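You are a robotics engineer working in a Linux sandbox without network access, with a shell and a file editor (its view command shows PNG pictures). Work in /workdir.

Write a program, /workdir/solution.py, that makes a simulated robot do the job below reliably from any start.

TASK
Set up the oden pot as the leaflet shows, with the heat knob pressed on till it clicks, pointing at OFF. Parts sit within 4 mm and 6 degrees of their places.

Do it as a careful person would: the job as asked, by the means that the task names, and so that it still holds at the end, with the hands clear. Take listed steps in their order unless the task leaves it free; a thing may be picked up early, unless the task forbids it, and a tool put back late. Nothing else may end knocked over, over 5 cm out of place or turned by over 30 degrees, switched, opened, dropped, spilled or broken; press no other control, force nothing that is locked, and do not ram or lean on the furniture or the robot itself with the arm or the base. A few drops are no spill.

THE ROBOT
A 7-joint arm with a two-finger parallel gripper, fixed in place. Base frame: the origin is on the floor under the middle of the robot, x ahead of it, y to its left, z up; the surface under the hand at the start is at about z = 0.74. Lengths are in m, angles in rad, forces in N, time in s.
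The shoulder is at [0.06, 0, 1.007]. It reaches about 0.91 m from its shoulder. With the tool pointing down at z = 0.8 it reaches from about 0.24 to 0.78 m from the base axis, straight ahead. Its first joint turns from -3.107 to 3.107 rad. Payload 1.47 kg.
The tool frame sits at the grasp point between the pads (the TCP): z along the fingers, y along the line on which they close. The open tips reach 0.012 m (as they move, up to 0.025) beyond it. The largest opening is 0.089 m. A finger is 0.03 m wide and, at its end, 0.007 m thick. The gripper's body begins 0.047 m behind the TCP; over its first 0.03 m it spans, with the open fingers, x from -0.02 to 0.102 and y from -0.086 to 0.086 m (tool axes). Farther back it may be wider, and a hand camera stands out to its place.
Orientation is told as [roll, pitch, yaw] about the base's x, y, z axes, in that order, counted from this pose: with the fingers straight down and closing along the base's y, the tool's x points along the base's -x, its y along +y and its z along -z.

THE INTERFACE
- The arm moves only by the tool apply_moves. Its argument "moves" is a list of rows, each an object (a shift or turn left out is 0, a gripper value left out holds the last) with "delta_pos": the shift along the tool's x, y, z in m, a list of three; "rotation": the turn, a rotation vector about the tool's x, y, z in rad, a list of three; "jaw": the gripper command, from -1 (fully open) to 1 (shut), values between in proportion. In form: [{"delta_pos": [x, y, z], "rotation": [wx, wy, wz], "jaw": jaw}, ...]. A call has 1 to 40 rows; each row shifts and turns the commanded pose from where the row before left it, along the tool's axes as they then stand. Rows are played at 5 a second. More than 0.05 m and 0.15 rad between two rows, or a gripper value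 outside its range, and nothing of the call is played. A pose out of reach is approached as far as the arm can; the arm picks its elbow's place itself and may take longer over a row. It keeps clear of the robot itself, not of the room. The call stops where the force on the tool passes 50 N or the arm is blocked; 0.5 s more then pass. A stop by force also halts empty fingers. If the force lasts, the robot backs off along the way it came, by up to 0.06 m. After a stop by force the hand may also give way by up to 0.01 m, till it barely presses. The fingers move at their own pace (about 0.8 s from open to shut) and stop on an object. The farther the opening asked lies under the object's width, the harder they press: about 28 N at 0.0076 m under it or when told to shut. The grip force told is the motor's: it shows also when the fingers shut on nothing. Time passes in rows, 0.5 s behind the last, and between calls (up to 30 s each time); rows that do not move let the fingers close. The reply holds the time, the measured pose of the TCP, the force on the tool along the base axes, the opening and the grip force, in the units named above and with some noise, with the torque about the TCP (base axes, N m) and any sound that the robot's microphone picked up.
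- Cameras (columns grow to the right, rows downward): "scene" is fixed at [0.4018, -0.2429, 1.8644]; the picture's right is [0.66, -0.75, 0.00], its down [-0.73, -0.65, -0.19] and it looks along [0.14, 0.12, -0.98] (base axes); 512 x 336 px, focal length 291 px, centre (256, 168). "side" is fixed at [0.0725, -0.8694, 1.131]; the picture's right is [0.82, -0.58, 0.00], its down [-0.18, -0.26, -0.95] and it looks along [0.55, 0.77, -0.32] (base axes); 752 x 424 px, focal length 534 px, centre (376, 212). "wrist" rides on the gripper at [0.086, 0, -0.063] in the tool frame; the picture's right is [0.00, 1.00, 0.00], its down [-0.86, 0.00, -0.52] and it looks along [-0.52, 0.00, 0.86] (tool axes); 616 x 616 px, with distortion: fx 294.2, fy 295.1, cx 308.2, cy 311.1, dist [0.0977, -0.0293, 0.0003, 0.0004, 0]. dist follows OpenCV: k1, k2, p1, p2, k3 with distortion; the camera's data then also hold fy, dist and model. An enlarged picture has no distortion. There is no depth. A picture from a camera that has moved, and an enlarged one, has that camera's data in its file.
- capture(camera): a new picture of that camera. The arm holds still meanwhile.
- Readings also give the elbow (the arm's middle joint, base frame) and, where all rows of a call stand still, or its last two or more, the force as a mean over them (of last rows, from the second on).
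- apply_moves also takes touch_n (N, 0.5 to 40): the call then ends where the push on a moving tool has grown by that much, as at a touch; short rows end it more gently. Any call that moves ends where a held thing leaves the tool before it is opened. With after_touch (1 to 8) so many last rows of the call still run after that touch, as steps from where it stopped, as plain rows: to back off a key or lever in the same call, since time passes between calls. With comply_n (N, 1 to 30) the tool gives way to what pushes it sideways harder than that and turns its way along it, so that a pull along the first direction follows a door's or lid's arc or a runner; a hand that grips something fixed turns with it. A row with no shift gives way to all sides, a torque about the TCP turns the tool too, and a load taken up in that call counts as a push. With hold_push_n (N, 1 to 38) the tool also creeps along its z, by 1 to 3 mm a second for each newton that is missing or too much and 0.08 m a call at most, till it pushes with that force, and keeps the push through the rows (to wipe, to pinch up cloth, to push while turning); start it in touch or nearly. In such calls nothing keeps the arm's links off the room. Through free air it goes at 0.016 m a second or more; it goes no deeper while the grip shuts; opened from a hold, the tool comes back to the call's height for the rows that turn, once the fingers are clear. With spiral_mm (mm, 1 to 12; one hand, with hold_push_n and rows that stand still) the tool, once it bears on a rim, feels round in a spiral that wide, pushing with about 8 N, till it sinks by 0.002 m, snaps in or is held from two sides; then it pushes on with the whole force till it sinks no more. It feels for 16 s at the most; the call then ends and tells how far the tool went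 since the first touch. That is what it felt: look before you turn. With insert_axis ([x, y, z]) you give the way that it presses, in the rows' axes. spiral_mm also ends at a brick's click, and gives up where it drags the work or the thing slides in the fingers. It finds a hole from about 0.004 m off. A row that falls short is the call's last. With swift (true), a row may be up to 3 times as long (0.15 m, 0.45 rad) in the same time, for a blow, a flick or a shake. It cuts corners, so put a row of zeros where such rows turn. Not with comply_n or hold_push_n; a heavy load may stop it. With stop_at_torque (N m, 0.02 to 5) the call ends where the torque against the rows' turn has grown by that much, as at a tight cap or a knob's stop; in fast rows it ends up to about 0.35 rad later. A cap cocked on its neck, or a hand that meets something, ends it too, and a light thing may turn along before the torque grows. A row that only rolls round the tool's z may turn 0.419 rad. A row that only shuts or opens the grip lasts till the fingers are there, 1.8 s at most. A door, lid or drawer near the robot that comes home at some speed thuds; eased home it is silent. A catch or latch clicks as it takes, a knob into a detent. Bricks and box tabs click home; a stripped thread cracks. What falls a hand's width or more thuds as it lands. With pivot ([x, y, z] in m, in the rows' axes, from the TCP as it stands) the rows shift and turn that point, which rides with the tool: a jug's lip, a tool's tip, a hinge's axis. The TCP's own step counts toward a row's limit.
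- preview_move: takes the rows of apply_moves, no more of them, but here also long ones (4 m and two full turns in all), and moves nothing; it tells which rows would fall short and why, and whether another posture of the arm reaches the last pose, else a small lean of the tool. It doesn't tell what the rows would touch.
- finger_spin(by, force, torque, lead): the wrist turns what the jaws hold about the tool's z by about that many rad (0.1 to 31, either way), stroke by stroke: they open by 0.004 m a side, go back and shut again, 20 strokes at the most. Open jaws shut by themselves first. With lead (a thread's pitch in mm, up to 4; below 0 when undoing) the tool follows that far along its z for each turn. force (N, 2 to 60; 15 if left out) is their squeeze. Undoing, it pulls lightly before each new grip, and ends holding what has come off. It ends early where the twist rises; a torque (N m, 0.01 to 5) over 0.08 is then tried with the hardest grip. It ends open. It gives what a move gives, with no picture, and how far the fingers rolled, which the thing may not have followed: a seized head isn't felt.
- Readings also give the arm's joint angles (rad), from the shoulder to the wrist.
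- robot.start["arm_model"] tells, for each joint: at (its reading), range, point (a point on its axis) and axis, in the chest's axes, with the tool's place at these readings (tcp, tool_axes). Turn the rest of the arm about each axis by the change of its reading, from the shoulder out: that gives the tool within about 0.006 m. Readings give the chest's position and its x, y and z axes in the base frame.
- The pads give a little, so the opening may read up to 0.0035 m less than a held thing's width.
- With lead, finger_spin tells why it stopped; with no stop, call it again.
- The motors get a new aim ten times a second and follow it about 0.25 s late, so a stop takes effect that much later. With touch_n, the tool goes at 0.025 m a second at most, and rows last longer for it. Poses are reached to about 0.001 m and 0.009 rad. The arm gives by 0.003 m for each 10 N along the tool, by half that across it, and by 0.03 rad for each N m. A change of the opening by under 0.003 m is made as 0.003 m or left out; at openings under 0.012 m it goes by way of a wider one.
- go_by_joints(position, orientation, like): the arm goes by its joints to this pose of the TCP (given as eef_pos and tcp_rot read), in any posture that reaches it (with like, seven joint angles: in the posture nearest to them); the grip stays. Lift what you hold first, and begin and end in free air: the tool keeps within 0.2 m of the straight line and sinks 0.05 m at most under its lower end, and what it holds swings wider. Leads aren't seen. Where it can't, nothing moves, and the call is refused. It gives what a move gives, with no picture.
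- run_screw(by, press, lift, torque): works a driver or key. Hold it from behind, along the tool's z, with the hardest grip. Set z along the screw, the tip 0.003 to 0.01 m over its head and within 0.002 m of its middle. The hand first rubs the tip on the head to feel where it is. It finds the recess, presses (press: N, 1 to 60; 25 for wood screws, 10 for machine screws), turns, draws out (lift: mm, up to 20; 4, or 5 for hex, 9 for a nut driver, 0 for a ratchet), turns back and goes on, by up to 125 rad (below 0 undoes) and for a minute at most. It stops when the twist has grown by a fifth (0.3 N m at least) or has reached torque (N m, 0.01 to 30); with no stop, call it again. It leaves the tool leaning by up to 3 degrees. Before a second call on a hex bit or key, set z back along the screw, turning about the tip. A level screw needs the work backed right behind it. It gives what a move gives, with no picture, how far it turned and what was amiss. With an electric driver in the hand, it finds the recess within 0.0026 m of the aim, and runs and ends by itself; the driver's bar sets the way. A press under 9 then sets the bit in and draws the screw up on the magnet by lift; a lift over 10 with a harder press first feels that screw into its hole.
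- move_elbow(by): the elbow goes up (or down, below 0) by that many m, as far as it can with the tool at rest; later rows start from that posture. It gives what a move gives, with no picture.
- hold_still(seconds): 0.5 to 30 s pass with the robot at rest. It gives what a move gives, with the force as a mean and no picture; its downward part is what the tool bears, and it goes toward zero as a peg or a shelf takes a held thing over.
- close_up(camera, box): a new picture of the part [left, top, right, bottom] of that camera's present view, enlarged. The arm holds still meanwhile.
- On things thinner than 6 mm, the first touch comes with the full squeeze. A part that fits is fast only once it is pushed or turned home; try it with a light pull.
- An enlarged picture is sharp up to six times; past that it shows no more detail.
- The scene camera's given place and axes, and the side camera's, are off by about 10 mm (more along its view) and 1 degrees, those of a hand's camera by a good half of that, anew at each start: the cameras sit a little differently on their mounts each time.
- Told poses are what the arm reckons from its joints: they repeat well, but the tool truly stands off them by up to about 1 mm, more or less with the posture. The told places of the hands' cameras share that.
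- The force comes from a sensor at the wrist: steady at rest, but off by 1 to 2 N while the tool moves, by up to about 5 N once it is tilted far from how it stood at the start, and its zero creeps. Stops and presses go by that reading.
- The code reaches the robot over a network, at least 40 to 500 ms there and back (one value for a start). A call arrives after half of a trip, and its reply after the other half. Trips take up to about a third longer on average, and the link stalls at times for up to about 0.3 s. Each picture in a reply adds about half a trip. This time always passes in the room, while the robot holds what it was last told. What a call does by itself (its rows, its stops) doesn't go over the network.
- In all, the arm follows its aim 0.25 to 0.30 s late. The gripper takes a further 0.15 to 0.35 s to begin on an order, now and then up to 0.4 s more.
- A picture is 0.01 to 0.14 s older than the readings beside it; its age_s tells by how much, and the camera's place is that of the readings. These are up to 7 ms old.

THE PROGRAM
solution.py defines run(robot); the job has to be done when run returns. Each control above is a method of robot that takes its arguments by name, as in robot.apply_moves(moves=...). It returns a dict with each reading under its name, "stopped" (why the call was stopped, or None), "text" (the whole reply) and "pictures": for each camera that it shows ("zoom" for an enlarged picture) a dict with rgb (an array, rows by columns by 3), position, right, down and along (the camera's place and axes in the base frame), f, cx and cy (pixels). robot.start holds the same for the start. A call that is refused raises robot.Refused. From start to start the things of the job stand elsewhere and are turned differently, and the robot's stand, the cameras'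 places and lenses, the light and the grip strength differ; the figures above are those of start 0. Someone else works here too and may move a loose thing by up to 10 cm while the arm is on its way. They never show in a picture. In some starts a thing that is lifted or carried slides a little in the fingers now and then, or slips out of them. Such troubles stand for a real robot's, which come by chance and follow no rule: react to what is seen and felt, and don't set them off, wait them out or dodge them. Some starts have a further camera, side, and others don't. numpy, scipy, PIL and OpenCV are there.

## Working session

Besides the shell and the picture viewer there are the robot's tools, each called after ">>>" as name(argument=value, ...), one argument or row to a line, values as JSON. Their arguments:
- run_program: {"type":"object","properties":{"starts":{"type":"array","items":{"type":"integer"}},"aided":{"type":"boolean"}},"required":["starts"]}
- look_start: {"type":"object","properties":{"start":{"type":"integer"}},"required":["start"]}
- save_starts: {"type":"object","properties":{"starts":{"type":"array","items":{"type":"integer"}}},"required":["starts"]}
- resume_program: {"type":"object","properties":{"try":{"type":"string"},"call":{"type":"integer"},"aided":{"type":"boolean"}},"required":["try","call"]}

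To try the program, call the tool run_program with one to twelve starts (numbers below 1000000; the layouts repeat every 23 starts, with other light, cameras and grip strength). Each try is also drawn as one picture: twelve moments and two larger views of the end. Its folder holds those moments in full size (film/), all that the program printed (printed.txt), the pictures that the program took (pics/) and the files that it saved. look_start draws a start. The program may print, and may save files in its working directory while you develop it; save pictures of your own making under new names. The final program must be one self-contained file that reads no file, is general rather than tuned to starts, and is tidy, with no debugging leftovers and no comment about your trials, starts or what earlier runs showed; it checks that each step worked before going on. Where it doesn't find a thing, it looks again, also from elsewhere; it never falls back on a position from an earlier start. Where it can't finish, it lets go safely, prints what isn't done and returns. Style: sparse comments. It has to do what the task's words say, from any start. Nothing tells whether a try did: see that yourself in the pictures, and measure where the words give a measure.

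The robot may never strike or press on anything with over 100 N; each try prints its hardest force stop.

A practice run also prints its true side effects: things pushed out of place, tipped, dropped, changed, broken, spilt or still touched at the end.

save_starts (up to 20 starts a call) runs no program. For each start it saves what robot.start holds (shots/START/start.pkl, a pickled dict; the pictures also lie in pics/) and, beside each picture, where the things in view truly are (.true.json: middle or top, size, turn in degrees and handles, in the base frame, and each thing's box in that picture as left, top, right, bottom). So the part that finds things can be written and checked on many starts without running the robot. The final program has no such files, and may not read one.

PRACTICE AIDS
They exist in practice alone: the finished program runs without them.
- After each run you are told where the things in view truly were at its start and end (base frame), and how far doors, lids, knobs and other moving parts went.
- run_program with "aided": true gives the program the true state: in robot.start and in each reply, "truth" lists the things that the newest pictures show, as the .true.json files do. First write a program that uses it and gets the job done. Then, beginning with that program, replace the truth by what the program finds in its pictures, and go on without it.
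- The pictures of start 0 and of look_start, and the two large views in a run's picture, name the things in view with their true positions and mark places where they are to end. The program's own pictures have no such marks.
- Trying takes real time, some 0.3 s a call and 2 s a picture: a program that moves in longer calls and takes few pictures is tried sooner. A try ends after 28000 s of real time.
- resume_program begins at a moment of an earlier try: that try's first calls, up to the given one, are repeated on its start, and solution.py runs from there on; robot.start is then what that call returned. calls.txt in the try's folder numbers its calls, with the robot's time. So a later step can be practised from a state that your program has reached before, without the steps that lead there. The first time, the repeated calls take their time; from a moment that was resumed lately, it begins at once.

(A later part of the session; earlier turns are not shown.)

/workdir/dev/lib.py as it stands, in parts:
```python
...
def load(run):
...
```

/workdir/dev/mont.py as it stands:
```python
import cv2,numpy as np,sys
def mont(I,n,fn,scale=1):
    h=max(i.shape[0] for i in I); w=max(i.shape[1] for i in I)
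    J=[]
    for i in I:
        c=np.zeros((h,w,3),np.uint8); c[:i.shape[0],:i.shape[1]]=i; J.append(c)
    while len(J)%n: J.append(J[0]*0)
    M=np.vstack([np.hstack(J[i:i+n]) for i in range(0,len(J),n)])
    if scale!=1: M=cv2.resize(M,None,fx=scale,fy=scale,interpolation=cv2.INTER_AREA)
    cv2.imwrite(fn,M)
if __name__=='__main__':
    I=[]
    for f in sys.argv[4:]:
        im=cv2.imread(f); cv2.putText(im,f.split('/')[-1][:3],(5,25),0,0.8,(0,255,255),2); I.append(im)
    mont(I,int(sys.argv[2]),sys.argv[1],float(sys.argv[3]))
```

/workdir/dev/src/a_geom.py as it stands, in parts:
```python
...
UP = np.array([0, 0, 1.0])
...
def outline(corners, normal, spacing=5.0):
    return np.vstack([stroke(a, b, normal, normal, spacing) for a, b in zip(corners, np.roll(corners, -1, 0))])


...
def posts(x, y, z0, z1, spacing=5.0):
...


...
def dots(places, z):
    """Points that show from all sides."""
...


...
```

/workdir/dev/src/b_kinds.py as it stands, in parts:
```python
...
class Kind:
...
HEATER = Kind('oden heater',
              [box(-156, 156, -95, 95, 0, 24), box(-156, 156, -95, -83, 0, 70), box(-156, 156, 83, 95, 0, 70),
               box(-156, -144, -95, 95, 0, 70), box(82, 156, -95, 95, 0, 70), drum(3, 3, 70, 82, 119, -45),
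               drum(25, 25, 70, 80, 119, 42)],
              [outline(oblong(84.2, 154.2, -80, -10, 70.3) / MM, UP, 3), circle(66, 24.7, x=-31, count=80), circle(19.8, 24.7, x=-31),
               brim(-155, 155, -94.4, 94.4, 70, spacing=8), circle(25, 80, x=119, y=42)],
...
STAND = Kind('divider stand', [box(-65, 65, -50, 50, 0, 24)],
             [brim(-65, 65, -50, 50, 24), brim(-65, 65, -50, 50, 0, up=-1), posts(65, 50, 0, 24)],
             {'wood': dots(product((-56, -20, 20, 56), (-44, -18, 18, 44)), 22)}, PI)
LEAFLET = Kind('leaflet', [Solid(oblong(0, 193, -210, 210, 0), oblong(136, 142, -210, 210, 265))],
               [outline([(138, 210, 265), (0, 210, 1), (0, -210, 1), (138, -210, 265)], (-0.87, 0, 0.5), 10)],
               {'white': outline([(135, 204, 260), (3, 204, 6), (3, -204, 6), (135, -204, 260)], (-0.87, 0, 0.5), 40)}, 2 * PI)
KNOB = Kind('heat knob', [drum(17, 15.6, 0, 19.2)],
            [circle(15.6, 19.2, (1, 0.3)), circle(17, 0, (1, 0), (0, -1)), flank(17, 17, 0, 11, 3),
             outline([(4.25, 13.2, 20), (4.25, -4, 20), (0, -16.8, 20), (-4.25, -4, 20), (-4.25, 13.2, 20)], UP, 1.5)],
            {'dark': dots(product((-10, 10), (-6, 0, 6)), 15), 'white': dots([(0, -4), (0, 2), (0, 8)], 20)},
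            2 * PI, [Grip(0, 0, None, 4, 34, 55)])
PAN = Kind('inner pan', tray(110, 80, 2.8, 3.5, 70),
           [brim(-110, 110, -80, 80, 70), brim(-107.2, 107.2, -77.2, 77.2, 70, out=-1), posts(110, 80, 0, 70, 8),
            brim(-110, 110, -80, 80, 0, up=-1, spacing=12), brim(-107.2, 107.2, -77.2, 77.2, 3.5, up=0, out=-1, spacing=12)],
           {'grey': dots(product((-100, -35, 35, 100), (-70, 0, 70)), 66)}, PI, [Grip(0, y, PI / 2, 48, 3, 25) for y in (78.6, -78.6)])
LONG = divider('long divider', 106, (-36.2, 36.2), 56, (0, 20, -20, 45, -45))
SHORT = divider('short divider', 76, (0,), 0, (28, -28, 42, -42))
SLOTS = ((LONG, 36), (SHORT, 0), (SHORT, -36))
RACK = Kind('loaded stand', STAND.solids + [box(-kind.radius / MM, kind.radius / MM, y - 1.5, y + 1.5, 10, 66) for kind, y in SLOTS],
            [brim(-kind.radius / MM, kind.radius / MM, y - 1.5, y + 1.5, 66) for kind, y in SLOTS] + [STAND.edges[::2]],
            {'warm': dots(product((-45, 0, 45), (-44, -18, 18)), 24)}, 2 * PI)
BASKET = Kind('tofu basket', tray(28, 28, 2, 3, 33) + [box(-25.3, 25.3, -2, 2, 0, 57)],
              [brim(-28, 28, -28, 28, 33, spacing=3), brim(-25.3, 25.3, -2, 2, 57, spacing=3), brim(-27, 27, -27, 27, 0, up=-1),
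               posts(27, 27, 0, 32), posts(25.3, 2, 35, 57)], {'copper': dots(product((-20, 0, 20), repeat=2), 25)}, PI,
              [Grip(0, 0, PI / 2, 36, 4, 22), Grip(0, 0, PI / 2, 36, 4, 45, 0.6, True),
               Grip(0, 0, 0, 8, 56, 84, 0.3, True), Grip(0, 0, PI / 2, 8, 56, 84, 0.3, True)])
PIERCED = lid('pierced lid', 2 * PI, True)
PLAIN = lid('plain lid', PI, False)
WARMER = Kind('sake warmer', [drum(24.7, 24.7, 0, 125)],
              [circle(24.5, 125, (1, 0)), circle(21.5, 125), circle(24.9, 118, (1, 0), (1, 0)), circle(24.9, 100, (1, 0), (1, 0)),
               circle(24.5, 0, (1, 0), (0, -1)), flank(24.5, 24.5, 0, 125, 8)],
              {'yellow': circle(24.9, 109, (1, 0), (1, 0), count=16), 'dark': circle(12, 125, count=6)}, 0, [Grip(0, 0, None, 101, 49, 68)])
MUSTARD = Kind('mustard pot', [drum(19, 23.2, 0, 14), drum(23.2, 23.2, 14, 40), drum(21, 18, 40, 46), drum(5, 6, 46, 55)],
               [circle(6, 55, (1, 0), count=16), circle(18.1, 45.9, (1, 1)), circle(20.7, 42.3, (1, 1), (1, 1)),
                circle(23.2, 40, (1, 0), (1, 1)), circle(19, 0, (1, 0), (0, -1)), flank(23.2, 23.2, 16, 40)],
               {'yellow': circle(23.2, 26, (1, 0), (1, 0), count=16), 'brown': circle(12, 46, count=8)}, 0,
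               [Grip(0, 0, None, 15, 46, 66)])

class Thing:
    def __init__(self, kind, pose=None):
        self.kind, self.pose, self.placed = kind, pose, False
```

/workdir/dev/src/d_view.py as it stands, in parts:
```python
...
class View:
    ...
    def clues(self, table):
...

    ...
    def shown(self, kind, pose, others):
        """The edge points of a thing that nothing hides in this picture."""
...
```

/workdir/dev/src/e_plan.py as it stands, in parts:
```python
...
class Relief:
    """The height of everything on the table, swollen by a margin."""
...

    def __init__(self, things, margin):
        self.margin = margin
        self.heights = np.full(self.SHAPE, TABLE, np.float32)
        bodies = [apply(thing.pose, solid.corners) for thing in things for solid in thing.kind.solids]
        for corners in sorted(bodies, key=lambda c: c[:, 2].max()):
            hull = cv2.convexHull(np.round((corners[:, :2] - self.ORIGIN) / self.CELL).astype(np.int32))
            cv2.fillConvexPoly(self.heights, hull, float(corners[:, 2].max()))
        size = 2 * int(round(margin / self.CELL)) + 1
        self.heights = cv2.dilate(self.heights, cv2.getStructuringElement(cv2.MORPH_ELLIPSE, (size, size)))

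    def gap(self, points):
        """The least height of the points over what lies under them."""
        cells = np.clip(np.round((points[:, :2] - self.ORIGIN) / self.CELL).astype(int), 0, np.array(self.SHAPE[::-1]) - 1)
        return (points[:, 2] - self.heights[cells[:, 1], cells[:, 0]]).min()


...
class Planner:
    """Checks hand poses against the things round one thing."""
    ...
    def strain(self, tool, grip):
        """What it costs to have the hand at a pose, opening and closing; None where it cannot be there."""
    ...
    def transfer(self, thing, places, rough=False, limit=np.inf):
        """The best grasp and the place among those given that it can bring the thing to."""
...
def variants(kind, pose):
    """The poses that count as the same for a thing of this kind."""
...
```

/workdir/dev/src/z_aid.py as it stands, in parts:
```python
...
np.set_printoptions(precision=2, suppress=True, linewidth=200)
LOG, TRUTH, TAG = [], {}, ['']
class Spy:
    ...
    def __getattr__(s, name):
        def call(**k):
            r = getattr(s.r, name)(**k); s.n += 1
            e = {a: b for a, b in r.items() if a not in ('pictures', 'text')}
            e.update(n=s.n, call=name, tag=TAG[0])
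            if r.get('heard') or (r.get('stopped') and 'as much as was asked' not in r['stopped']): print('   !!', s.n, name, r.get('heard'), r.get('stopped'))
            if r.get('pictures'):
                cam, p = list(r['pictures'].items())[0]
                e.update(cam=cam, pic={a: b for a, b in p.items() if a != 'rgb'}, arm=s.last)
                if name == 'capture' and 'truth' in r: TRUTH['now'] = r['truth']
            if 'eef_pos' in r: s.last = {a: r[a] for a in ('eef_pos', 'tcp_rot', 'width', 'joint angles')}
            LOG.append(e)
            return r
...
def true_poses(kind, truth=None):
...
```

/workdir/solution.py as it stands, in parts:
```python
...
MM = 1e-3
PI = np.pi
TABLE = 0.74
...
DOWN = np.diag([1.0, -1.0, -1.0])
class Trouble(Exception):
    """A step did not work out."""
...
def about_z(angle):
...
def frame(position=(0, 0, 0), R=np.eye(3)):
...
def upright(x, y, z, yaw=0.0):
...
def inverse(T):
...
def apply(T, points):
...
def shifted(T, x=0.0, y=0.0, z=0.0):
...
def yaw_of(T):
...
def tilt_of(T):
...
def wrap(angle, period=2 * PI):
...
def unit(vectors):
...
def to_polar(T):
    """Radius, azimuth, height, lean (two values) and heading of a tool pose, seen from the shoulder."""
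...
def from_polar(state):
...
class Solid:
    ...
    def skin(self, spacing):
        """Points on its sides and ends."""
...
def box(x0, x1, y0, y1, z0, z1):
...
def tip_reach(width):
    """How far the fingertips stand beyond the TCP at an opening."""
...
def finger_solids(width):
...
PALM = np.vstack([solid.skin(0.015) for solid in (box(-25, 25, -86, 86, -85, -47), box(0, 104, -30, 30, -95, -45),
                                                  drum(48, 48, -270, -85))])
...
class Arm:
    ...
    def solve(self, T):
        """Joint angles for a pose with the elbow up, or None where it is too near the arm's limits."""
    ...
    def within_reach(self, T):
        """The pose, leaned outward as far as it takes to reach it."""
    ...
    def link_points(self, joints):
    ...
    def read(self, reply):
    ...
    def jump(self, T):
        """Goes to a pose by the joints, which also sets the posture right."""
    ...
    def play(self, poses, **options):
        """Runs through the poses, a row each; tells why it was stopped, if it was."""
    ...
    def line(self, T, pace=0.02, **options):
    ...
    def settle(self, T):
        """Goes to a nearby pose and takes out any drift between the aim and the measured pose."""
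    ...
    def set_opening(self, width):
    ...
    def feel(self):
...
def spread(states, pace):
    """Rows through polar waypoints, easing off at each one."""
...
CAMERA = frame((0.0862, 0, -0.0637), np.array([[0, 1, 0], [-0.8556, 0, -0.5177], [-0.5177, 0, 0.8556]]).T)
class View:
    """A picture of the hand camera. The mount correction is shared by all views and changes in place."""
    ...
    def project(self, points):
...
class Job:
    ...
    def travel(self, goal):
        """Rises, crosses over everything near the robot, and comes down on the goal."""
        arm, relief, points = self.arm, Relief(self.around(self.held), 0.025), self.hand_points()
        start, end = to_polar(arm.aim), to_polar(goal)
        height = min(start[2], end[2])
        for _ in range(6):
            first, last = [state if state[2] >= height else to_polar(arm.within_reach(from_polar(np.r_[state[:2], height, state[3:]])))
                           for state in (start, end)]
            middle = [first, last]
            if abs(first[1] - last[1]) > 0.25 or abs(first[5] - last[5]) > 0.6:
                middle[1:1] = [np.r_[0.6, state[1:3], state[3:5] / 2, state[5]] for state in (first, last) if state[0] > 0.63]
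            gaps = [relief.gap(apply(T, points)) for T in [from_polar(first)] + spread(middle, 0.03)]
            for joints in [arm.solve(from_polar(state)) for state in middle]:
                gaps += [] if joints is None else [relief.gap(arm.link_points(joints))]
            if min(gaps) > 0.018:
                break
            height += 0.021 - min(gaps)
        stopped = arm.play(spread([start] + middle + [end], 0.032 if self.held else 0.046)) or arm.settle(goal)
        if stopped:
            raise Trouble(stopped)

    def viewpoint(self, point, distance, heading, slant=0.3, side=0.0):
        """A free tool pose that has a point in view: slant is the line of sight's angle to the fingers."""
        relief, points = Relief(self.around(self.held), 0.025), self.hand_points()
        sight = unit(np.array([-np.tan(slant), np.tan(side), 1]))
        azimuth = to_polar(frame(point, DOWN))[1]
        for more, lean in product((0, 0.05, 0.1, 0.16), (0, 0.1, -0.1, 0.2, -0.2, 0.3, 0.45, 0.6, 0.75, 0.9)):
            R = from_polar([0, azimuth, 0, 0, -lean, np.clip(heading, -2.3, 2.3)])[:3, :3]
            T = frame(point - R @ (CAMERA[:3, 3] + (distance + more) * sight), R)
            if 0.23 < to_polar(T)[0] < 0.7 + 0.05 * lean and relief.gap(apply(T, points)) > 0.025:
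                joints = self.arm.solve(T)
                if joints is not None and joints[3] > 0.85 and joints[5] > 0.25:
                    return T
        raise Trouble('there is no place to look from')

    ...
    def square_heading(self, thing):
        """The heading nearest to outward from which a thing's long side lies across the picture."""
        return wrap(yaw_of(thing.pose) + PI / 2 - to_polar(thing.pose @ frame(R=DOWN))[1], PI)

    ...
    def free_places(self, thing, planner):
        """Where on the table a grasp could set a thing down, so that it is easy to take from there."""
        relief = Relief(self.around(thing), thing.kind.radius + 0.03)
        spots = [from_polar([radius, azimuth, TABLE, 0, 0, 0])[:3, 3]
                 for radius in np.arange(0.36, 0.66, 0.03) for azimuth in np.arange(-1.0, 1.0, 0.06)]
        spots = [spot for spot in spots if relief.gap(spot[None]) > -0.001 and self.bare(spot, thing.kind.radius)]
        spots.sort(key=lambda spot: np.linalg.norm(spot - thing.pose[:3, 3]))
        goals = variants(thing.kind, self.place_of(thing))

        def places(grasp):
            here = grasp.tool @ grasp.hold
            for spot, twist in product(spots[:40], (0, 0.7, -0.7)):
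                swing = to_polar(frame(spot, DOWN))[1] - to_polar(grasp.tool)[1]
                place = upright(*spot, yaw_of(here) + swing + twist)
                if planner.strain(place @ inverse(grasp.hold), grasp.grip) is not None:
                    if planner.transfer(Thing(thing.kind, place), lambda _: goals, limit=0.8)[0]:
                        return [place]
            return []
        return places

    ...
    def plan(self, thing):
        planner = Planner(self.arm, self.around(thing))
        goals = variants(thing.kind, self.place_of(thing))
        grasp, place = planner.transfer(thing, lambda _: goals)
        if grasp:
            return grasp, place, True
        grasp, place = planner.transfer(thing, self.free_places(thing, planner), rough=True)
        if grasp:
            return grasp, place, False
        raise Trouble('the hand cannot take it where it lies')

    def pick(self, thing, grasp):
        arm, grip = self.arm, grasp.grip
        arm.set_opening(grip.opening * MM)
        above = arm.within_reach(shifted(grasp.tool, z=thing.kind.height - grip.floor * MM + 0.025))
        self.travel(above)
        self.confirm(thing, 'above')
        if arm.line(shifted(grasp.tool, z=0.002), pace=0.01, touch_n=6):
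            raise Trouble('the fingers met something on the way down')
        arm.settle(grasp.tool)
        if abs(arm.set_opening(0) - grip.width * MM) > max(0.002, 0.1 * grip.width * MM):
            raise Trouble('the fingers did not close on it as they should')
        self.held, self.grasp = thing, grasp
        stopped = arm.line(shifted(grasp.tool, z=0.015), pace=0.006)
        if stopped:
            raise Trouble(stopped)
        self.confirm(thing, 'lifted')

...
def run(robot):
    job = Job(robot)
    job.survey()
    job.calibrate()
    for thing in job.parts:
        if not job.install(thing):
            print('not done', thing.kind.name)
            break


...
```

```bash
cd /workdir/dev && python - <<'E'
s=open('src/e_plan.py').read()
a=s.index("    def __init__(self, things, margin):"); b=s.index("    def gap(self")
s=s[:a]+'''    def __init__(self, things, margin, floor=TABLE):
        self.heights = np.full(self.SHAPE, floor, np.float32)
        for pose, solid in [(thing.pose, solid) for thing in things for solid in thing.kind.solids]:
            corners, mask = apply(pose, solid.corners), np.zeros(self.SHAPE, np.uint8)
            cv2.fillConvexPoly(mask, cv2.convexHull(np.round((corners[:, :2] - self.ORIGIN) / self.CELL).astype(np.int32)), 1)
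            left, top, width, height = cv2.boundingRect(mask)
            window = np.s_[top:top + height, left:left + width]
            y, x = np.mgrid[window] * self.CELL + self.ORIGIN[::-1, None, None]
            roof = np.full(x.shape, corners[:, 2].max())
            for a, b, c, d in solid.planes @ inverse(pose):
                if c > 0.3:
                    roof = np.minimum(roof, -(a * x + b * y + d) / c)
            self.heights[window] = np.maximum(self.heights[window], roof * mask[window])
        size = 2 * int(round(margin / self.CELL)) + 1
        self.heights = cv2.dilate(self.heights, cv2.getStructuringElement(cv2.MORPH_ELLIPSE, (size, size)))

'''+s[b:]
open('src/e_plan.py','w').write(s)
s=open('src/b_kinds.py').read()
s=s.replace("""class Thing:
    def __init__(self, kind, pose=None):
        self.kind, self.pose, self.placed = kind, pose, False
""","""FENCE = Kind('room beside the table', [box(0, 300, -600, 600, 0, 500)], [posts(1, 1, 0, 1)], {}, PI)


class Thing:
    \"\"\"pose is None while it is not known; last is where it was then seen or lost.\"\"\"

    def __init__(self, kind, pose=None):
        self.kind, self.pose, self.last, self.placed = kind, pose, None, False

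    def lose(self):
        self.pose, self.last, self.placed = None, self.last if self.pose is None else self.pose, False
""")
open('src/b_kinds.py','w').write(s)
E
cat > src/g_job.py <<'E'


# ---------------------------------------------------------------- the job

PAD = frame((0, 0, 0.012))


class Scene:
    """Knows where the things are, and moves the hand among them to look."""

    def __init__(self, robot):
        self.robot, self.arm, self.mount = robot, Arm(robot), np.zeros(6)
        self.heater, self.leaflet, self.stand = Thing(HEATER), Thing(LEAFLET), Thing(STAND)
        self.parts = [Thing(kind) for kind in (KNOB, PAN, LONG, SHORT, SHORT, BASKET, PIERCED, PLAIN, WARMER, MUSTARD)]
        self.knob, self.pan, self.pierced = self.parts[0], self.parts[1], self.parts[6]
        self.things = [self.heater, self.leaflet, self.stand] + self.parts
        self.held, self.grasp, self.fences = None, None, []
        self.shade, self.outline, self.spots = None, None, None

    def around(self, *left_out):
        return [thing for thing in self.things if thing.pose is not None and thing not in left_out]

    def relief(self, margin):
        """The heights to keep clear of; while a thing is missing, it may stand anywhere."""
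        missing = [thing.kind.height for thing in self.parts if thing.pose is None]
        return Relief(self.around(self.held) + self.fences, margin, TABLE + max(missing, default=0))

    # ---- moving

    def hand_points(self):
        points = [PALM] + [solid.skin(0.012) for solid in finger_solids(self.arm.width)]
        return np.vstack(points + ([apply(self.grasp.hold, self.held.kind.skin)] if self.held else []))

    def expect(self, stopped):
        """Makes sure that a move ran through, and that the hand still holds what it held."""
        if self.held:
            self.held.pose = self.arm.pose @ self.grasp.hold
            if self.arm.width < 0.6 * self.grasp.grip.width * MM:
                self.held.lose()
                self.held = None
                raise Trouble('it slipped out of the fingers')
        if stopped:
            raise Trouble(stopped)

    def travel(self, goal):
        """Rises, crosses over everything near the robot, and comes down on the goal."""
        arm, relief, points = self.arm, self.relief(0.025), self.hand_points()
        start, end = to_polar(arm.aim), to_polar(goal)
        height = min(start[2], end[2])
        for _ in range(6):
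            first, last = [state if state[2] >= height else to_polar(arm.within_reach(from_polar(np.r_[state[:2], height, state[3:]])))
                           for state in (start, end)]
            middle = [first, last]
            if abs(first[1] - last[1]) > 0.25 or abs(first[5] - last[5]) > 0.6:
                middle[1:1] = [np.r_[0.6, state[1:3], state[3:5] / 2, state[5]] for state in (first, last) if state[0] > 0.63]
            gaps = [relief.gap(apply(T, points)) for T in [from_polar(first)] + spread(middle, 0.03)]
            for joints in [arm.solve(from_polar(state)) for state in middle]:
                gaps += [] if joints is None else [relief.gap(arm.link_points(joints))]
            if min(gaps) > 0.018:
                break
            height += min(0.021 - min(gaps), 0.1)
        self.expect(arm.play(spread([start] + middle + [end], 0.032 if self.held else 0.046)))
        self.expect(arm.settle(goal))

    def viewpoint(self, point, distance, heading, slant=0.3, side=0.0):
        """A free tool pose that has a point in view: slant is the line of sight's angle to the fingers."""
        relief, points = self.relief(0.025), self.hand_points()
        azimuth = to_polar(frame(point, DOWN))[1]
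        options = product((0, 0.05, 0.1, 0.16, 0.24), (0, 0.1, -0.1, 0.2, -0.2, 0.3, 0.45, 0.6, 0.75, 0.9), (1, 0.5, 0), (0, 0.25))
        for more, lean, share, ahead in sorted(options, key=lambda o: 8 * o[0] + abs(o[1]) + abs(heading) * (1 - o[2]) + 2 * o[3]):
            sight = unit(np.array([-np.tan(slant - ahead), np.tan(side), 1]))
            R = from_polar([0, azimuth, 0, 0, -lean, share * np.clip(heading, -2.3, 2.3)])[:3, :3]
            T = frame(point - R @ (CAMERA[:3, 3] + (distance + more) * sight), R)
            if 0.23 < to_polar(T)[0] < 0.7 + 0.08 * lean and relief.gap(apply(T, points)) > 0.025:
                joints = self.arm.solve(T)
                if joints is not None and joints[3] > 0.85 and joints[5] > 0.25:
                    return T
        raise Trouble('there is no place to look from')

    # ---- looking

    def capture(self):
        return View(self.robot.capture(camera='wrist')['pictures']['wrist'], self.mount, self.arm.pose, self.arm.width)

    def enlarge(self, view, thing):
        pixels = view.project(apply(thing.pose, thing.kind.skin))
        low, high = pixels.min(0).clip(0, view.size), pixels.max(0).clip(0, view.size)
        half = np.clip((high - low).max() / 2 + 15, 60, view.size.min() / 2)
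        middle = ((low + high) / 2).clip(half, view.size - half)
        reply = self.robot.close_up(camera='wrist', box=[int(v) for v in np.r_[middle - half, middle + half]])
        return View(reply['pictures']['zoom'], self.mount, view.tool, view.width)

    def look_at(self, thing, heading, slant=0.3):
        kind = thing.kind
        self.travel(self.viewpoint(apply(thing.pose, [0, 0, kind.height * 0.8]), max(0.17, 2.1 * kind.radius), heading, slant))
        view = self.capture()
        return [view, self.enlarge(view, thing)]

    def sweep(self, number):
        """Pictures of the whole table, from other places for each number."""
        views = []
        radius, height, lean, azimuths = ((0.5, 0.44, 0.45, (0.6, -0.1, -0.8)), (0.6, 0.38, 0.6, (-0.9, -0.45, 0.1, 0.5)),
                                          (0.4, 0.36, 0.3, (0.8, 0.25, -0.4, -1.0)))[number % 3]
        for azimuth in azimuths:
            T = from_polar([radius, azimuth, TABLE + height, 0, -lean, 0])
            if self.shade is not None or views or not self.arm.jump(T):
                self.travel(T)
            views.append(self.capture())
        return views

    def map_table(self, views):
        """Finds the table's colour and outline."""
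        self.shade = table_shade(views)
        x, y = np.meshgrid(np.arange(0.1, 1.2, 0.012), np.arange(-0.95, 0.95, 0.012))
        spots = np.c_[x.ravel(), y.ravel(), np.full(x.size, TABLE)]
        bare = np.any([view.clues(self.shade).besides([]).bare(spots) for view in views], axis=0)
        bare = cv2.morphologyEx(bare.reshape(x.shape).astype(np.uint8), cv2.MORPH_OPEN, np.ones((5, 5))).ravel() > 0
        if bare.sum() < 500:
            raise Trouble('the table is not in sight')
        self.outline = cv2.convexHull(spots[bare, :2].astype(np.float32))
        self.spots = np.array([spot for spot in spots if self.inset(spot) > 0 and np.hypot(*spot[:2]) < 1.05])
        corners = cv2.boxPoints(cv2.minAreaRect(self.outline))
        for a, b in zip(corners, np.roll(corners, -1, 0)):
            out = (a + b) / 2 - corners.mean(0)
            if abs(out[1]) > abs(out[0]):
                self.fences.append(Thing(FENCE, upright(*(a + b) / 2, TABLE, np.arctan2(out[1], out[0]))))

    def inset(self, spot):
        return cv2.pointPolygonTest(self.outline, (float(spot[0]), float(spot[1])), True)

    def find(self, kind, views, others, step=0.008):
        """Seeks a thing that stands on the table, or a divider in the stand."""
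        if kind in (LONG, SHORT):
            if self.stand.pose is None:
                return Match(0, 0, None)
            steps = [[x, y * MM, 0.01, roll, 0, 0] for x in np.arange(-0.04, 0.041, 0.004) for _, y in SLOTS for roll in (-0.07, 0, 0.07)]
            return match(kind, self.stand.pose @ nudges(np.array(steps)), views, others, self.shade, SLOTTED, step=0.003)
        yaws = np.arange(-0.9, 0.9, 0.06) if kind is LEAFLET else None
        return match(kind, uprights(kind, self.spots, yaws), views, others, self.shade, step=step)

    def recognise(self, views):
        """Seeks all that is missing, the large things first."""
        for thing in sorted(self.things, key=lambda thing: SEARCH_ORDER.index(thing.kind)):
            if thing.pose is None:
                loaded = thing is self.stand and all(part.pose is None for part in self.parts[2:5])
                found = self.find(RACK if loaded else thing.kind, views, self.around())
                note('find', thing, found)
                if found.score > 0.45 and found.quality > 0.3:
                    thing.pose = found.pose

    def survey(self):
        views = self.sweep(0)
        self.map_table(views)
        for number in range(1, 5):
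            found = self.find(HEATER, views[-4:], [], step=0.015)
            if found.score > 0.5:
                self.heater.pose = found.pose
                self.leaflet.pose = self.find(LEAFLET, views[-4:], [], step=0.015).pose
                if self.calibrate():
                    break
            views += self.sweep(number)
        else:
            raise Trouble('the heater was not found')
        self.leaflet.lose()
        for number in (1, 2, None):
            self.recognise(views)
            if number is None or len(self.around()) == len(self.things):
                break
            views = self.sweep(number)

    def calibrate(self):
        """Looks at the heater from all round, to learn how the camera sits on the hand."""
        wide, enlarged, middle = [], [], apply(self.heater.pose, [0, 0, 0.06])
        for heading, distance, slant, side in ((-2.0, 0.3, 0.3, 0), (-1.0, 0.4, 0.1, 0.45), (0, 0.25, 0.55, 0),
                                               (0, 0.42, 0.3, -0.5), (1.0, 0.4, 0.0, 0), (2.0, 0.3, 0.3, 0)):
            self.travel(self.viewpoint(middle, distance, heading, slant, side))
            wide.append(self.capture())
            enlarged.append(self.enlarge(wide[-1], self.heater))
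        found = fit_mount(self.heater.pose, wide, enlarged, self.shade)
        note('mount %s' % (self.mount / MM), self.heater, found)
        if found.quality < 0.7:
            self.mount[:] = 0
            return False
        self.heater.pose = found.pose
        return True

    def square_heading(self, thing):
        """The heading nearest to outward from which a thing's long side lies across the picture."""
        return wrap(yaw_of(thing.pose) + PI / 2 - to_polar(upright(*thing.pose[:3, 3]) @ frame(R=DOWN))[1], PI)

    def refit(self, thing, views, spread=0.002):
        """Takes up a small shift of a standing thing; tells the share of its edges that were seen."""
        spreads = np.r_[spread, spread, LEVEL[2:5], 5 * spread]
        pose, quality = fit(thing.kind, thing.pose, views, self.around(thing), (thing.pose, spreads))
        note('refit', thing, Match(0, quality, pose))
        if quality > 0.4:
            thing.pose = pose
        return quality

    def measure(self, thing, views):
        """Finds the exact pose of a thing that is about where it was expected."""
        kind, pose, others = thing.kind, thing.pose, self.around(thing)
        if tilt_of(pose) < 0.01 and abs(pose[2, 3] - TABLE) < 0.001:
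            poses, spreads = scatter(kind, pose, 0.012), LEVEL
        elif kind in (LONG, SHORT) and tilt_of(pose) < 0.15 and abs(pose[2, 3] - TABLE - 0.01) < 0.003:
            poses, spreads = pose @ nudges(np.outer(np.arange(-12, 13), np.eye(6)[0]) * MM), SLOTTED
        else:
            poses = pose @ np.array([upright(0, 0, 0, yaw) for yaw in np.arange(0, kind.period or 0.1, 0.3)])
            spreads = FREE
        found = match(kind, poses, views, others, self.shade, spreads, step=0.004, count=12)
        note('measure', thing, found)
        if found.quality < 0.5 or found.score < 0.3 * len(views):
            return False
        thing.pose = found.pose
        return True

    def seek(self, thing, number):
        """Looks for a missing thing: round where it was last, later all over the table."""
        self.arm.set_opening(0.089)
        if thing.last is None or number > 1:
            views = self.sweep(number)
        else:
            views, point = [], np.r_[thing.last[:2, 3], TABLE + 0.04]
            for heading, side in ((-1.2 + 0.6 * number, 0.3), (0, 0), (1.2 - 0.6 * number, -0.3)):
                self.travel(self.viewpoint(point, 0.3 + 0.08 * number, heading, 0.25, side))
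                views.append(self.capture())
        for other in self.around():
            if other not in (self.heater, self.leaflet) and not other.placed:
                self.recheck(other, views)
        self.recognise(views)

    def recheck(self, thing, views):
        """Forgets the pose of a thing that the pictures show to be gone."""
        others = self.around(thing)
        if sum(len(view.shown(thing.kind, thing.pose, others)) for view in views) > 0.3 * len(thing.kind.sketch):
            if fit(thing.kind, thing.pose, views, others, (thing.pose, LEVEL / 5), spans=(0.002, 0.001))[1] < 0.25:
                note('gone', thing, None)
                thing.lose()

    def locate(self, thing):
        for number in range(5):
            if thing.pose is not None:
                if self.measure(thing, self.look_at(thing, self.square_heading(thing) if thing.kind in (LONG, SHORT, PAN) else 0)):
                    return
                thing.lose()
            if number < 4:
                self.seek(thing, number)
        raise Trouble('it was not found')


SEARCH_ORDER = (HEATER, LEAFLET, PAN, PIERCED, PLAIN, STAND, LONG, SHORT, BASKET, WARMER, MUSTARD, KNOB)


class Job(Scene):
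    """Takes the parts and sets them in their places."""

    # ---- places

    def base_of(self, thing):
        return self.heater if thing.kind in (KNOB, PAN, MUSTARD) else self.pierced if thing.kind is WARMER else self.pan

    def place_of(self, thing):
        heater, kind = self.heater.pose, thing.kind
        if kind in (KNOB, PAN, MUSTARD):
            spot = {KNOB: (119, -45, 71), PAN: (-31, 0, 24), MUSTARD: (119, 42, 70)}[kind]
            return heater @ frame(np.array(spot) * MM)
        if kind is WARMER:
            return upright(*apply(self.pierced.pose, np.array([-16.3, 39.3, 0]) * MM)[:2], TABLE + 27.5 * MM)
        pan = upright(*self.pan.pose[:2, 3], TABLE + 24 * MM, yaw_of(heater) + wrap(yaw_of(self.pan.pose) - yaw_of(heater), PI))
        if kind is SHORT:
            return pan @ upright((36.2 if thing is self.parts[3] else -36.2) * MM, 0, 3.5 * MM, PI / 2)
        spot = {LONG: (0, 0, 3.5), BASKET: (72.3, -39.4, 3.5), PIERCED: (-55.8, 0, 65), PLAIN: (55.8, 0, 65)}[kind]
        return pan @ frame(np.array(spot) * MM)

    def nearest_place(self, thing, pose):
        """The thing's place, turned as near to a pose as it may be."""
        place, period = self.place_of(thing), thing.kind.period
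        twist = yaw_of(pose) - yaw_of(place)
        return place @ frame(R=about_z(twist - (wrap(twist, period) if period else 0)))

    def sits(self, thing):
        """Looks at the pot and tells whether the thing is in its place."""
        views = self.look_at(self.heater, self.square_heading(self.heater))
        views.append(self.enlarge(views[0], thing))
        for base in [self.heater] + [self.pan] * self.pan.placed:
            self.refit(base, views[:2], 0.004)
        place = self.nearest_place(thing, thing.pose)
        found = match(thing.kind, np.array([thing.pose, place]), views[::2], self.around(thing), self.shade, FREE / 4, step=0.003)
        note('check', thing, found)
        if found.quality < 0.45:
            thing.lose()
            return False
        thing.pose = found.pose
        if abs(found.pose[2, 3] - place[2, 3]) > 0.004 or tilt_of(found.pose) > 0.07:
            return False
        thing.pose = upright(*found.pose[:2, 3], place[2, 3], yaw_of(found.pose))
        self.refit(thing, views[::2], 0.004)
        error = inverse(self.nearest_place(thing, thing.pose)) @ thing.pose
        note('error %s %.1f' % (error[:3, 3] / MM, np.degrees(yaw_of(error))), thing, None)
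        return np.linalg.norm(error[:2, 3]) < (0.0035 if thing is self.pan else 0.0025) and abs(yaw_of(error)) < 0.06

    def free_places(self, thing, planner):
        """Where on the table a grasp could set a thing down, so that it is easy to take from there."""
        relief = Relief(self.around(thing), thing.kind.radius + 0.03)
        spots = [from_polar([radius, azimuth, TABLE, 0, 0, 0])[:3, 3]
                 for radius in np.arange(0.36, 0.66, 0.03) for azimuth in np.arange(-1.0, 1.0, 0.06)]
        spots = [spot for spot in spots if relief.gap(spot[None]) > -0.001 and self.inset(spot) > thing.kind.radius + 0.03]
        spots.sort(key=lambda spot: np.linalg.norm(spot - thing.pose[:3, 3]))
        goals = variants(thing.kind, self.place_of(thing))

        def places(grasp):
            here = grasp.tool @ grasp.hold
            for spot, twist in product(spots[:40], (0, 0.7, -0.7)):
                swing = to_polar(frame(spot, DOWN))[1] - to_polar(grasp.tool)[1]
                place = upright(*spot, yaw_of(here) + swing + twist)
                if planner.strain(place @ inverse(grasp.hold), grasp.grip) is not None:
                    if planner.transfer(Thing(thing.kind, place), lambda _: goals, limit=0.8)[0]:
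                        return [place]
            return []
        return places

    # ---- handling

    def plan(self, thing):
        """A grasp, and a place on the table if the thing cannot go straight to its own."""
        planner = Planner(self.arm, self.around(thing) + self.fences)
        goals = variants(thing.kind, self.place_of(thing))
        grasp, place = planner.transfer(thing, lambda _: goals)
        if grasp:
            return grasp, place, True
        grasp, place = planner.transfer(thing, self.free_places(thing, planner), rough=True)
        if grasp:
            return grasp, place, False
        raise Trouble('the hand cannot take it where it lies')

    def confirm(self, thing, grasp):
        """A last look before the fingers go down. Gives the tool pose for the thing as it now stands."""
        views, others, kind = [self.capture()], self.around(thing), thing.kind
        freedom = (upright(*grasp.tool[:3, 3]), np.array([0.0015, 0.0015, 0.0003, 0.003, 0.003, 0.02]))
        pose, quality = fit(kind, thing.pose, views, others, freedom)
        note('confirm', thing, Match(0, quality, pose))
        if quality < 0.72 and tilt_of(pose) < 0.01:
            rival = match(kind, scatter(kind, thing.pose, 0.104, 0.008), views, others, self.shade, count=12)
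            note('rival', thing, rival)
            if rival.quality > quality + 0.1 and np.linalg.norm(rival.pose[:3, 3] - pose[:3, 3]) > 0.002:
                thing.pose = rival.pose
                raise Trouble('it has been moved')
        if quality < 0.35:
            raise Trouble('it is no longer there')
        tool, thing.pose = pose @ inverse(thing.pose) @ grasp.tool, pose
        return frame(tool[:3, 3], about_z(wrap(yaw_of(tool @ inverse(grasp.tool))) * bool(kind.period)) @ grasp.tool[:3, :3])

    def pick(self, thing, grasp):
        arm, grip = self.arm, grasp.grip
        arm.set_opening(grip.opening * MM)
        top = apply(thing.pose, thing.kind.skin)[:, 2].max()
        tips = apply(grasp.tool, np.vstack([solid.corners for solid in finger_solids(arm.width)]))[:, 2].min()
        above = arm.within_reach(shifted(grasp.tool, z=top - tips + 0.025))
        self.travel(above)
        tool = self.confirm(thing, grasp)
        arm.line(shifted(above, *(tool - grasp.tool)[:3, 3]))
        if arm.line(shifted(tool, z=0.002), pace=0.01, touch_n=5):
            raise Trouble('the fingers met something on the way down')
        arm.settle(tool)
        if abs(arm.set_opening(0) - grip.width * MM) > max(0.002, 0.1 * grip.width * MM):
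            raise Trouble('the fingers did not close on it as they should')
        self.held, self.grasp = thing, grasp
        self.expect(arm.line(shifted(tool, z=0.015), pace=0.006))

    def check_hold(self, view):
        """Measures how the thing lies in the fingers, where the camera can tell."""
        thing, tool = self.held, view.tool
        if thing.kind not in (PAN, LONG, SHORT, BASKET):
            freedom, before = (tool @ PAD, np.array([0.002, 0.0005, 0.004, 0.004, 0.05, 0.01])), tool @ self.grasp.hold
            fits = [(*fit(thing.kind, shifted(before, z=-drop), [view], [], freedom, before, (0.003, 0.002, 0.0012, 0.0008, 0.0005)), drop)
                    for drop in (0, 0.003, 0.006, 0.01)]
            pose, quality, _ = max(fits, key=lambda found: found[1] - 3 * found[2])
            note('hold', thing, Match(0, quality, pose))
            if quality > 0.45:
                thing.pose, self.grasp = pose, self.grasp._replace(hold=inverse(tool) @ pose)

    def put(self, thing, place, final):
        arm = self.arm
        lift = 0.016 - Relief(self.around(thing), 0.01).gap(apply(place, thing.kind.skin))
        self.travel(shifted(place @ inverse(self.grasp.hold), z=lift))
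        view = self.capture()
        self.check_hold(view)
        if final:
            self.refit(self.base_of(thing), [view])
            place = self.nearest_place(thing, place)
        self.expect(arm.settle(shifted(place @ inverse(self.grasp.hold), z=lift)))
        self.seat(thing, place)
        self.let_go()

    def seat(self, thing, place):
        """Lowers the held thing. Where it catches on an edge, it is moved away from that edge and lowered again."""
        arm, tool = self.arm, place @ inverse(self.grasp.hold)
        slack = 0.012 if thing.kind in (PAN, LONG, SHORT, BASKET) else 0.0025
        free = np.array(arm.feel())
        for _ in range(10):
            stopped = arm.line(shifted(tool, z=-0.004), pace=0.008, touch_n=3)
            self.expect(None)
            force, torque = np.array(arm.feel()) - free
            height = arm.pose[2, 3] - tool[2, 3]
            note('seat h %.1f f %s t %s' % (height / MM, force, torque), thing, None)
            if height < slack or not stopped:
                return
            if force[2] < 0.8:
                continue
            if thing is self.knob:
                arm.play([arm.aim] * 10, hold_push_n=10, spiral_mm=4)
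                arm.aim = frame(arm.pose[:3, 3], arm.aim[:3, :3])
                note('spiral h %.1f %s' % ((arm.pose[2, 3] - tool[2, 3]) / MM, arm.reply['text'][:300]), thing, None)
                return self.expect(None)
            middle = apply(thing.pose, [0, 0, 0]) - arm.pose[:3, 3]
            lever = np.cross(UP, torque - np.cross(middle, force)) / force[2]
            tool = shifted(tool, *(-0.0012 * unit(lever)))
            self.expect(arm.line(shifted(arm.aim, z=0.005)))
            self.expect(arm.line(frame([*tool[:2, 3], arm.aim[2, 3]], tool[:3, :3])))

    def let_go(self):
        arm = self.arm
        arm.set_opening(max(self.grasp.grip.opening * MM, arm.width))
        self.held = None
        self.withdraw()

    def withdraw(self):
        arm = self.arm
        gap = Relief(self.around(), 0.01).gap(apply(arm.aim, self.hand_points()))
        arm.line(arm.within_reach(shifted(arm.aim, z=max(0.0, 0.012 - gap))), pace=0.015)

    def press_knob(self):
        """Presses the knob home with the shut fingertips; tells whether it clicked."""
        arm = self.arm
        top = apply(self.place_of(self.knob), [0, 0, 0.0195])
        arm.set_opening(0)
        T = frame(top + [0, 0, tip_reach(0)], from_polar(to_polar(arm.aim) * [1, 1, 1, 0, 0, 1])[:3, :3])
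        self.travel(shifted(T, z=0.02))
        rest = arm.feel()[0]
        arm.line(shifted(T, z=-0.004), pace=0.005, touch_n=4)
        push, heard = np.zeros(3), None
        for _ in range(25):
            step = np.r_[np.clip(push[:2] * 1e-4, -0.002, 0.002), -np.clip((47 - push[2]) * 2.5e-4, 0.0007, 0.004)]
            stopped = arm.play([shifted(arm.aim, *step)] * 3)
            push, heard = np.array(arm.reply['force']) - rest, arm.reply.get('heard')
            note('press %s %s %s' % (push, heard, (arm.pose[:3, 3] - T[:3, 3]) / MM), self.knob, None)
            if heard or stopped or push[2] > 46:
                break
        arm.line(shifted(T, z=0.03), pace=0.008)
        return bool(heard)

    def install(self, thing):
        for _ in range(6):
            try:
                self.locate(thing)
                grasp, place, final = self.plan(thing)
                note('%s %s %s' % ('final' if final else 'fetch', tuple(grasp.grip), to_polar(grasp.tool).round(2)), thing, None)
                self.pick(thing, grasp)
                self.put(thing, place, final)
                if final and self.sits(thing):
                    if thing is self.knob:
                        self.press_knob()
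                        self.sits(thing)
                    thing.placed = True
                    return True
            except Trouble as trouble:
                note(f'TROUBLE {trouble}', thing, None)
                if self.held:
                    self.let_go()
                elif self.grasp:
                    self.arm.set_opening(self.grasp.grip.opening * MM)
                    self.withdraw()
                if 'slipped' in str(trouble) and thing.kind in (LONG, SHORT) or 'not found' in str(trouble):
                    self.seek(thing, 0)
                    return False
        return False


def run(robot):
    job = Job(robot)
    job.survey()
    for thing in job.parts:
        if not job.install(thing):
            print('not done', thing.kind.name)
            break
    job.capture()
E
python - <<'E'
s=open('/workdir/dev/src/f_find.py').read()
s=s.replace('''    def colour_score(self''','''    def bare(self, spots):
        """Which of these points show the table."""
        *_, column, row, _, seen = self.locate(np.c_[spots, np.tile(dots([(0, 0)], 0)[0, 3:], (len(spots), 1))], np.eye(4)[None])
        return (seen & (self.colours[row, column, 0] > 0.5))[0]

    def colour_score(self''')
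s=s.replace("""        raise Trouble('the heater is not seen well enough')""","""        return Match(0, 0, pose)""")
open('/workdir/dev/src/f_find.py','w').write(s)
s=open('/workdir/dev/src/z_aid.py').read()
s=s.replace("                if name == 'capture' and 'truth' in r: TRUTH['now'] = r['truth']","                if name == 'capture' and 'truth' in r: TRUTH['now'] = r['truth']\n                PICS[0] += 1")
s=s.replace("LOG, TRUTH, TAG = [], {}, ['']","LOG, TRUTH, TAG, PICS = [], {}, [''], [0]")
s+='''def note(what, thing, found):
    txt = '%d/%d %s: %s' % (len(LOG), PICS[0] - 1, thing.kind.name, what)
    if found is not None and found.pose is not None:
        T = found.pose; txt += ' s%.2f q%.2f' % found[:2]
        if thing.pose is not None: txt += ' moved %s' % ((T[:3, 3] - thing.pose[:3, 3]) / MM).round(1)
        seen = [t for e in LOG[-12:] if e['call'] == 'capture' for t in e.get('truth', [])] if what in ('find',) else TRUTH.get('now', [])
        c = true_poses(thing.kind, seen) if seen else []
        if c:
            p, t = min(c, key=lambda c: np.linalg.norm(c[0][:3, 3] - T[:3, 3])); d = (apply(T, [0, 0, thing.kind.height / 2]) - t['centre']) / MM
            dy = np.degrees(wrap(yaw_of(T) - yaw_of(p), thing.kind.period or 1e-6))
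            txt += ' err %s y%.1f t%.0f/%d%s' % (d.round(1), dy, np.degrees(tilt_of(T)), t['tilt'], ' <<<' * int(thing.kind is not LEAFLET and (np.abs(d).max() > (8 if what == 'find' else 3) or abs(dy) > 4)))
    if LOG: LOG[-1].setdefault('notes', []).append((what, thing.kind.name, thing.pose, found and tuple(found)))
    print(txt)
'''
open('/workdir/dev/src/z_aid.py','w').write(s)
E
cat > src/zz_run.py <<'E'
_run = run
def _cap(self, _c=Scene.capture):
    v = _c(self); LOG[-1].update(world=[(t.kind.name, t.pose) for t in self.things], mount=self.mount.copy(), shade=self.shade)
    if self.held: LOG[-1]['hold'] = self.grasp.hold
    return v
Scene.capture = _cap
def run(robot):
    import contextlib, io
    t0 = time.time(); c0 = time.process_time(); out = io.StringIO()
    with contextlib.redirect_stdout(out):
        try: _run(Spy(robot))
        except Exception: print('CRASH', traceback.format_exc()[-1200:])
    text = out.getvalue(); pickle.dump(LOG, open('log.pkl', 'wb')); open('dev.txt', 'w').write(text)
    print('real %.0f cpu %.0f calls %d' % (time.time() - t0, time.process_time() - c0, len(LOG)), *[l[:90] for l in text.split('\n') if any(k in l for k in ('CRASH', 'TROUBLE', 'not done'))][:6], sep='; ')
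E
cat > build.sh <<'E'
cd /workdir/dev/src && cat [a-g]_*.py z_aid.py $1 zz_run.py > /workdir/solution.py && python -c "import ast;ast.parse(open('/workdir/solution.py').read())" && python -m pyflakes /workdir/solution.py 2>/dev/null | head
E
sh build.sh; python - <<'E'
from lib import *
P=load('013_start7'); m=pickle.load(open('cals.pkl','rb'))['013_start7']*0; V=[view(e,m) for e in P[:3]]
class R: start=pickle.load(open('../shots/7/start.pkl','rb'))
j=Job(R); j.map_table(V); print(len(j.spots),[f.pose[:2,3] for f in j.fences],[yaw_of(f.pose) for f in j.fences]); print(j.outline[:,0].round(2).tolist())
j.recognise(V); t=time.time(); r=j.relief(.025); print(time.time()-t)
E
```

```text
7335 [array([ 0.65, -0.71]), array([0.65, 0.68])] [np.float64(-1.5707964897155762), np.float64(1.5707964897155762)]
[[1.100000023841858, 0.23000000417232513], [1.0199999809265137, 0.38999998569488525], [0.800000011920929, 0.6700000166893005], [0.7799999713897705, 0.6800000071525574], [0.20000000298023224, 0.6800000071525574], [0.20000000298023224, -0.28999999165534973], [0.20999999344348907, -0.7099999785423279], [0.5099999904632568, -0.7099999785423279], [0.7599999904632568, -0.699999988079071], [0.9900000095367432, -0.5699999928474426], [1.059999942779541, -0.4000000059604645], [1.100000023841858, 0.12999999523162842]]
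0/-1 oden heater: find s1.58 q0.37
0/-1 leaflet: find s1.79 q0.48
0/-1 inner pan: find s1.45 q0.42
0/-1 pierced lid: find s2.34 q0.51
0/-1 plain lid: find s2.30 q0.44
0/-1 divider stand: find s2.03 q0.67
0/-1 long divider: find s0.61 q0.38
0/-1 short divider: find s0.74 q0.36
0/-1 short divider: find s0.65 q0.40
0/-1 tofu basket: find s1.12 q0.56
0/-1 sake warmer: find s0.42 q0.43
0/-1 mustard pot: find s1.06 q0.67
0/-1 heat knob: find s1.84 q0.66
0.022938013076782227
```

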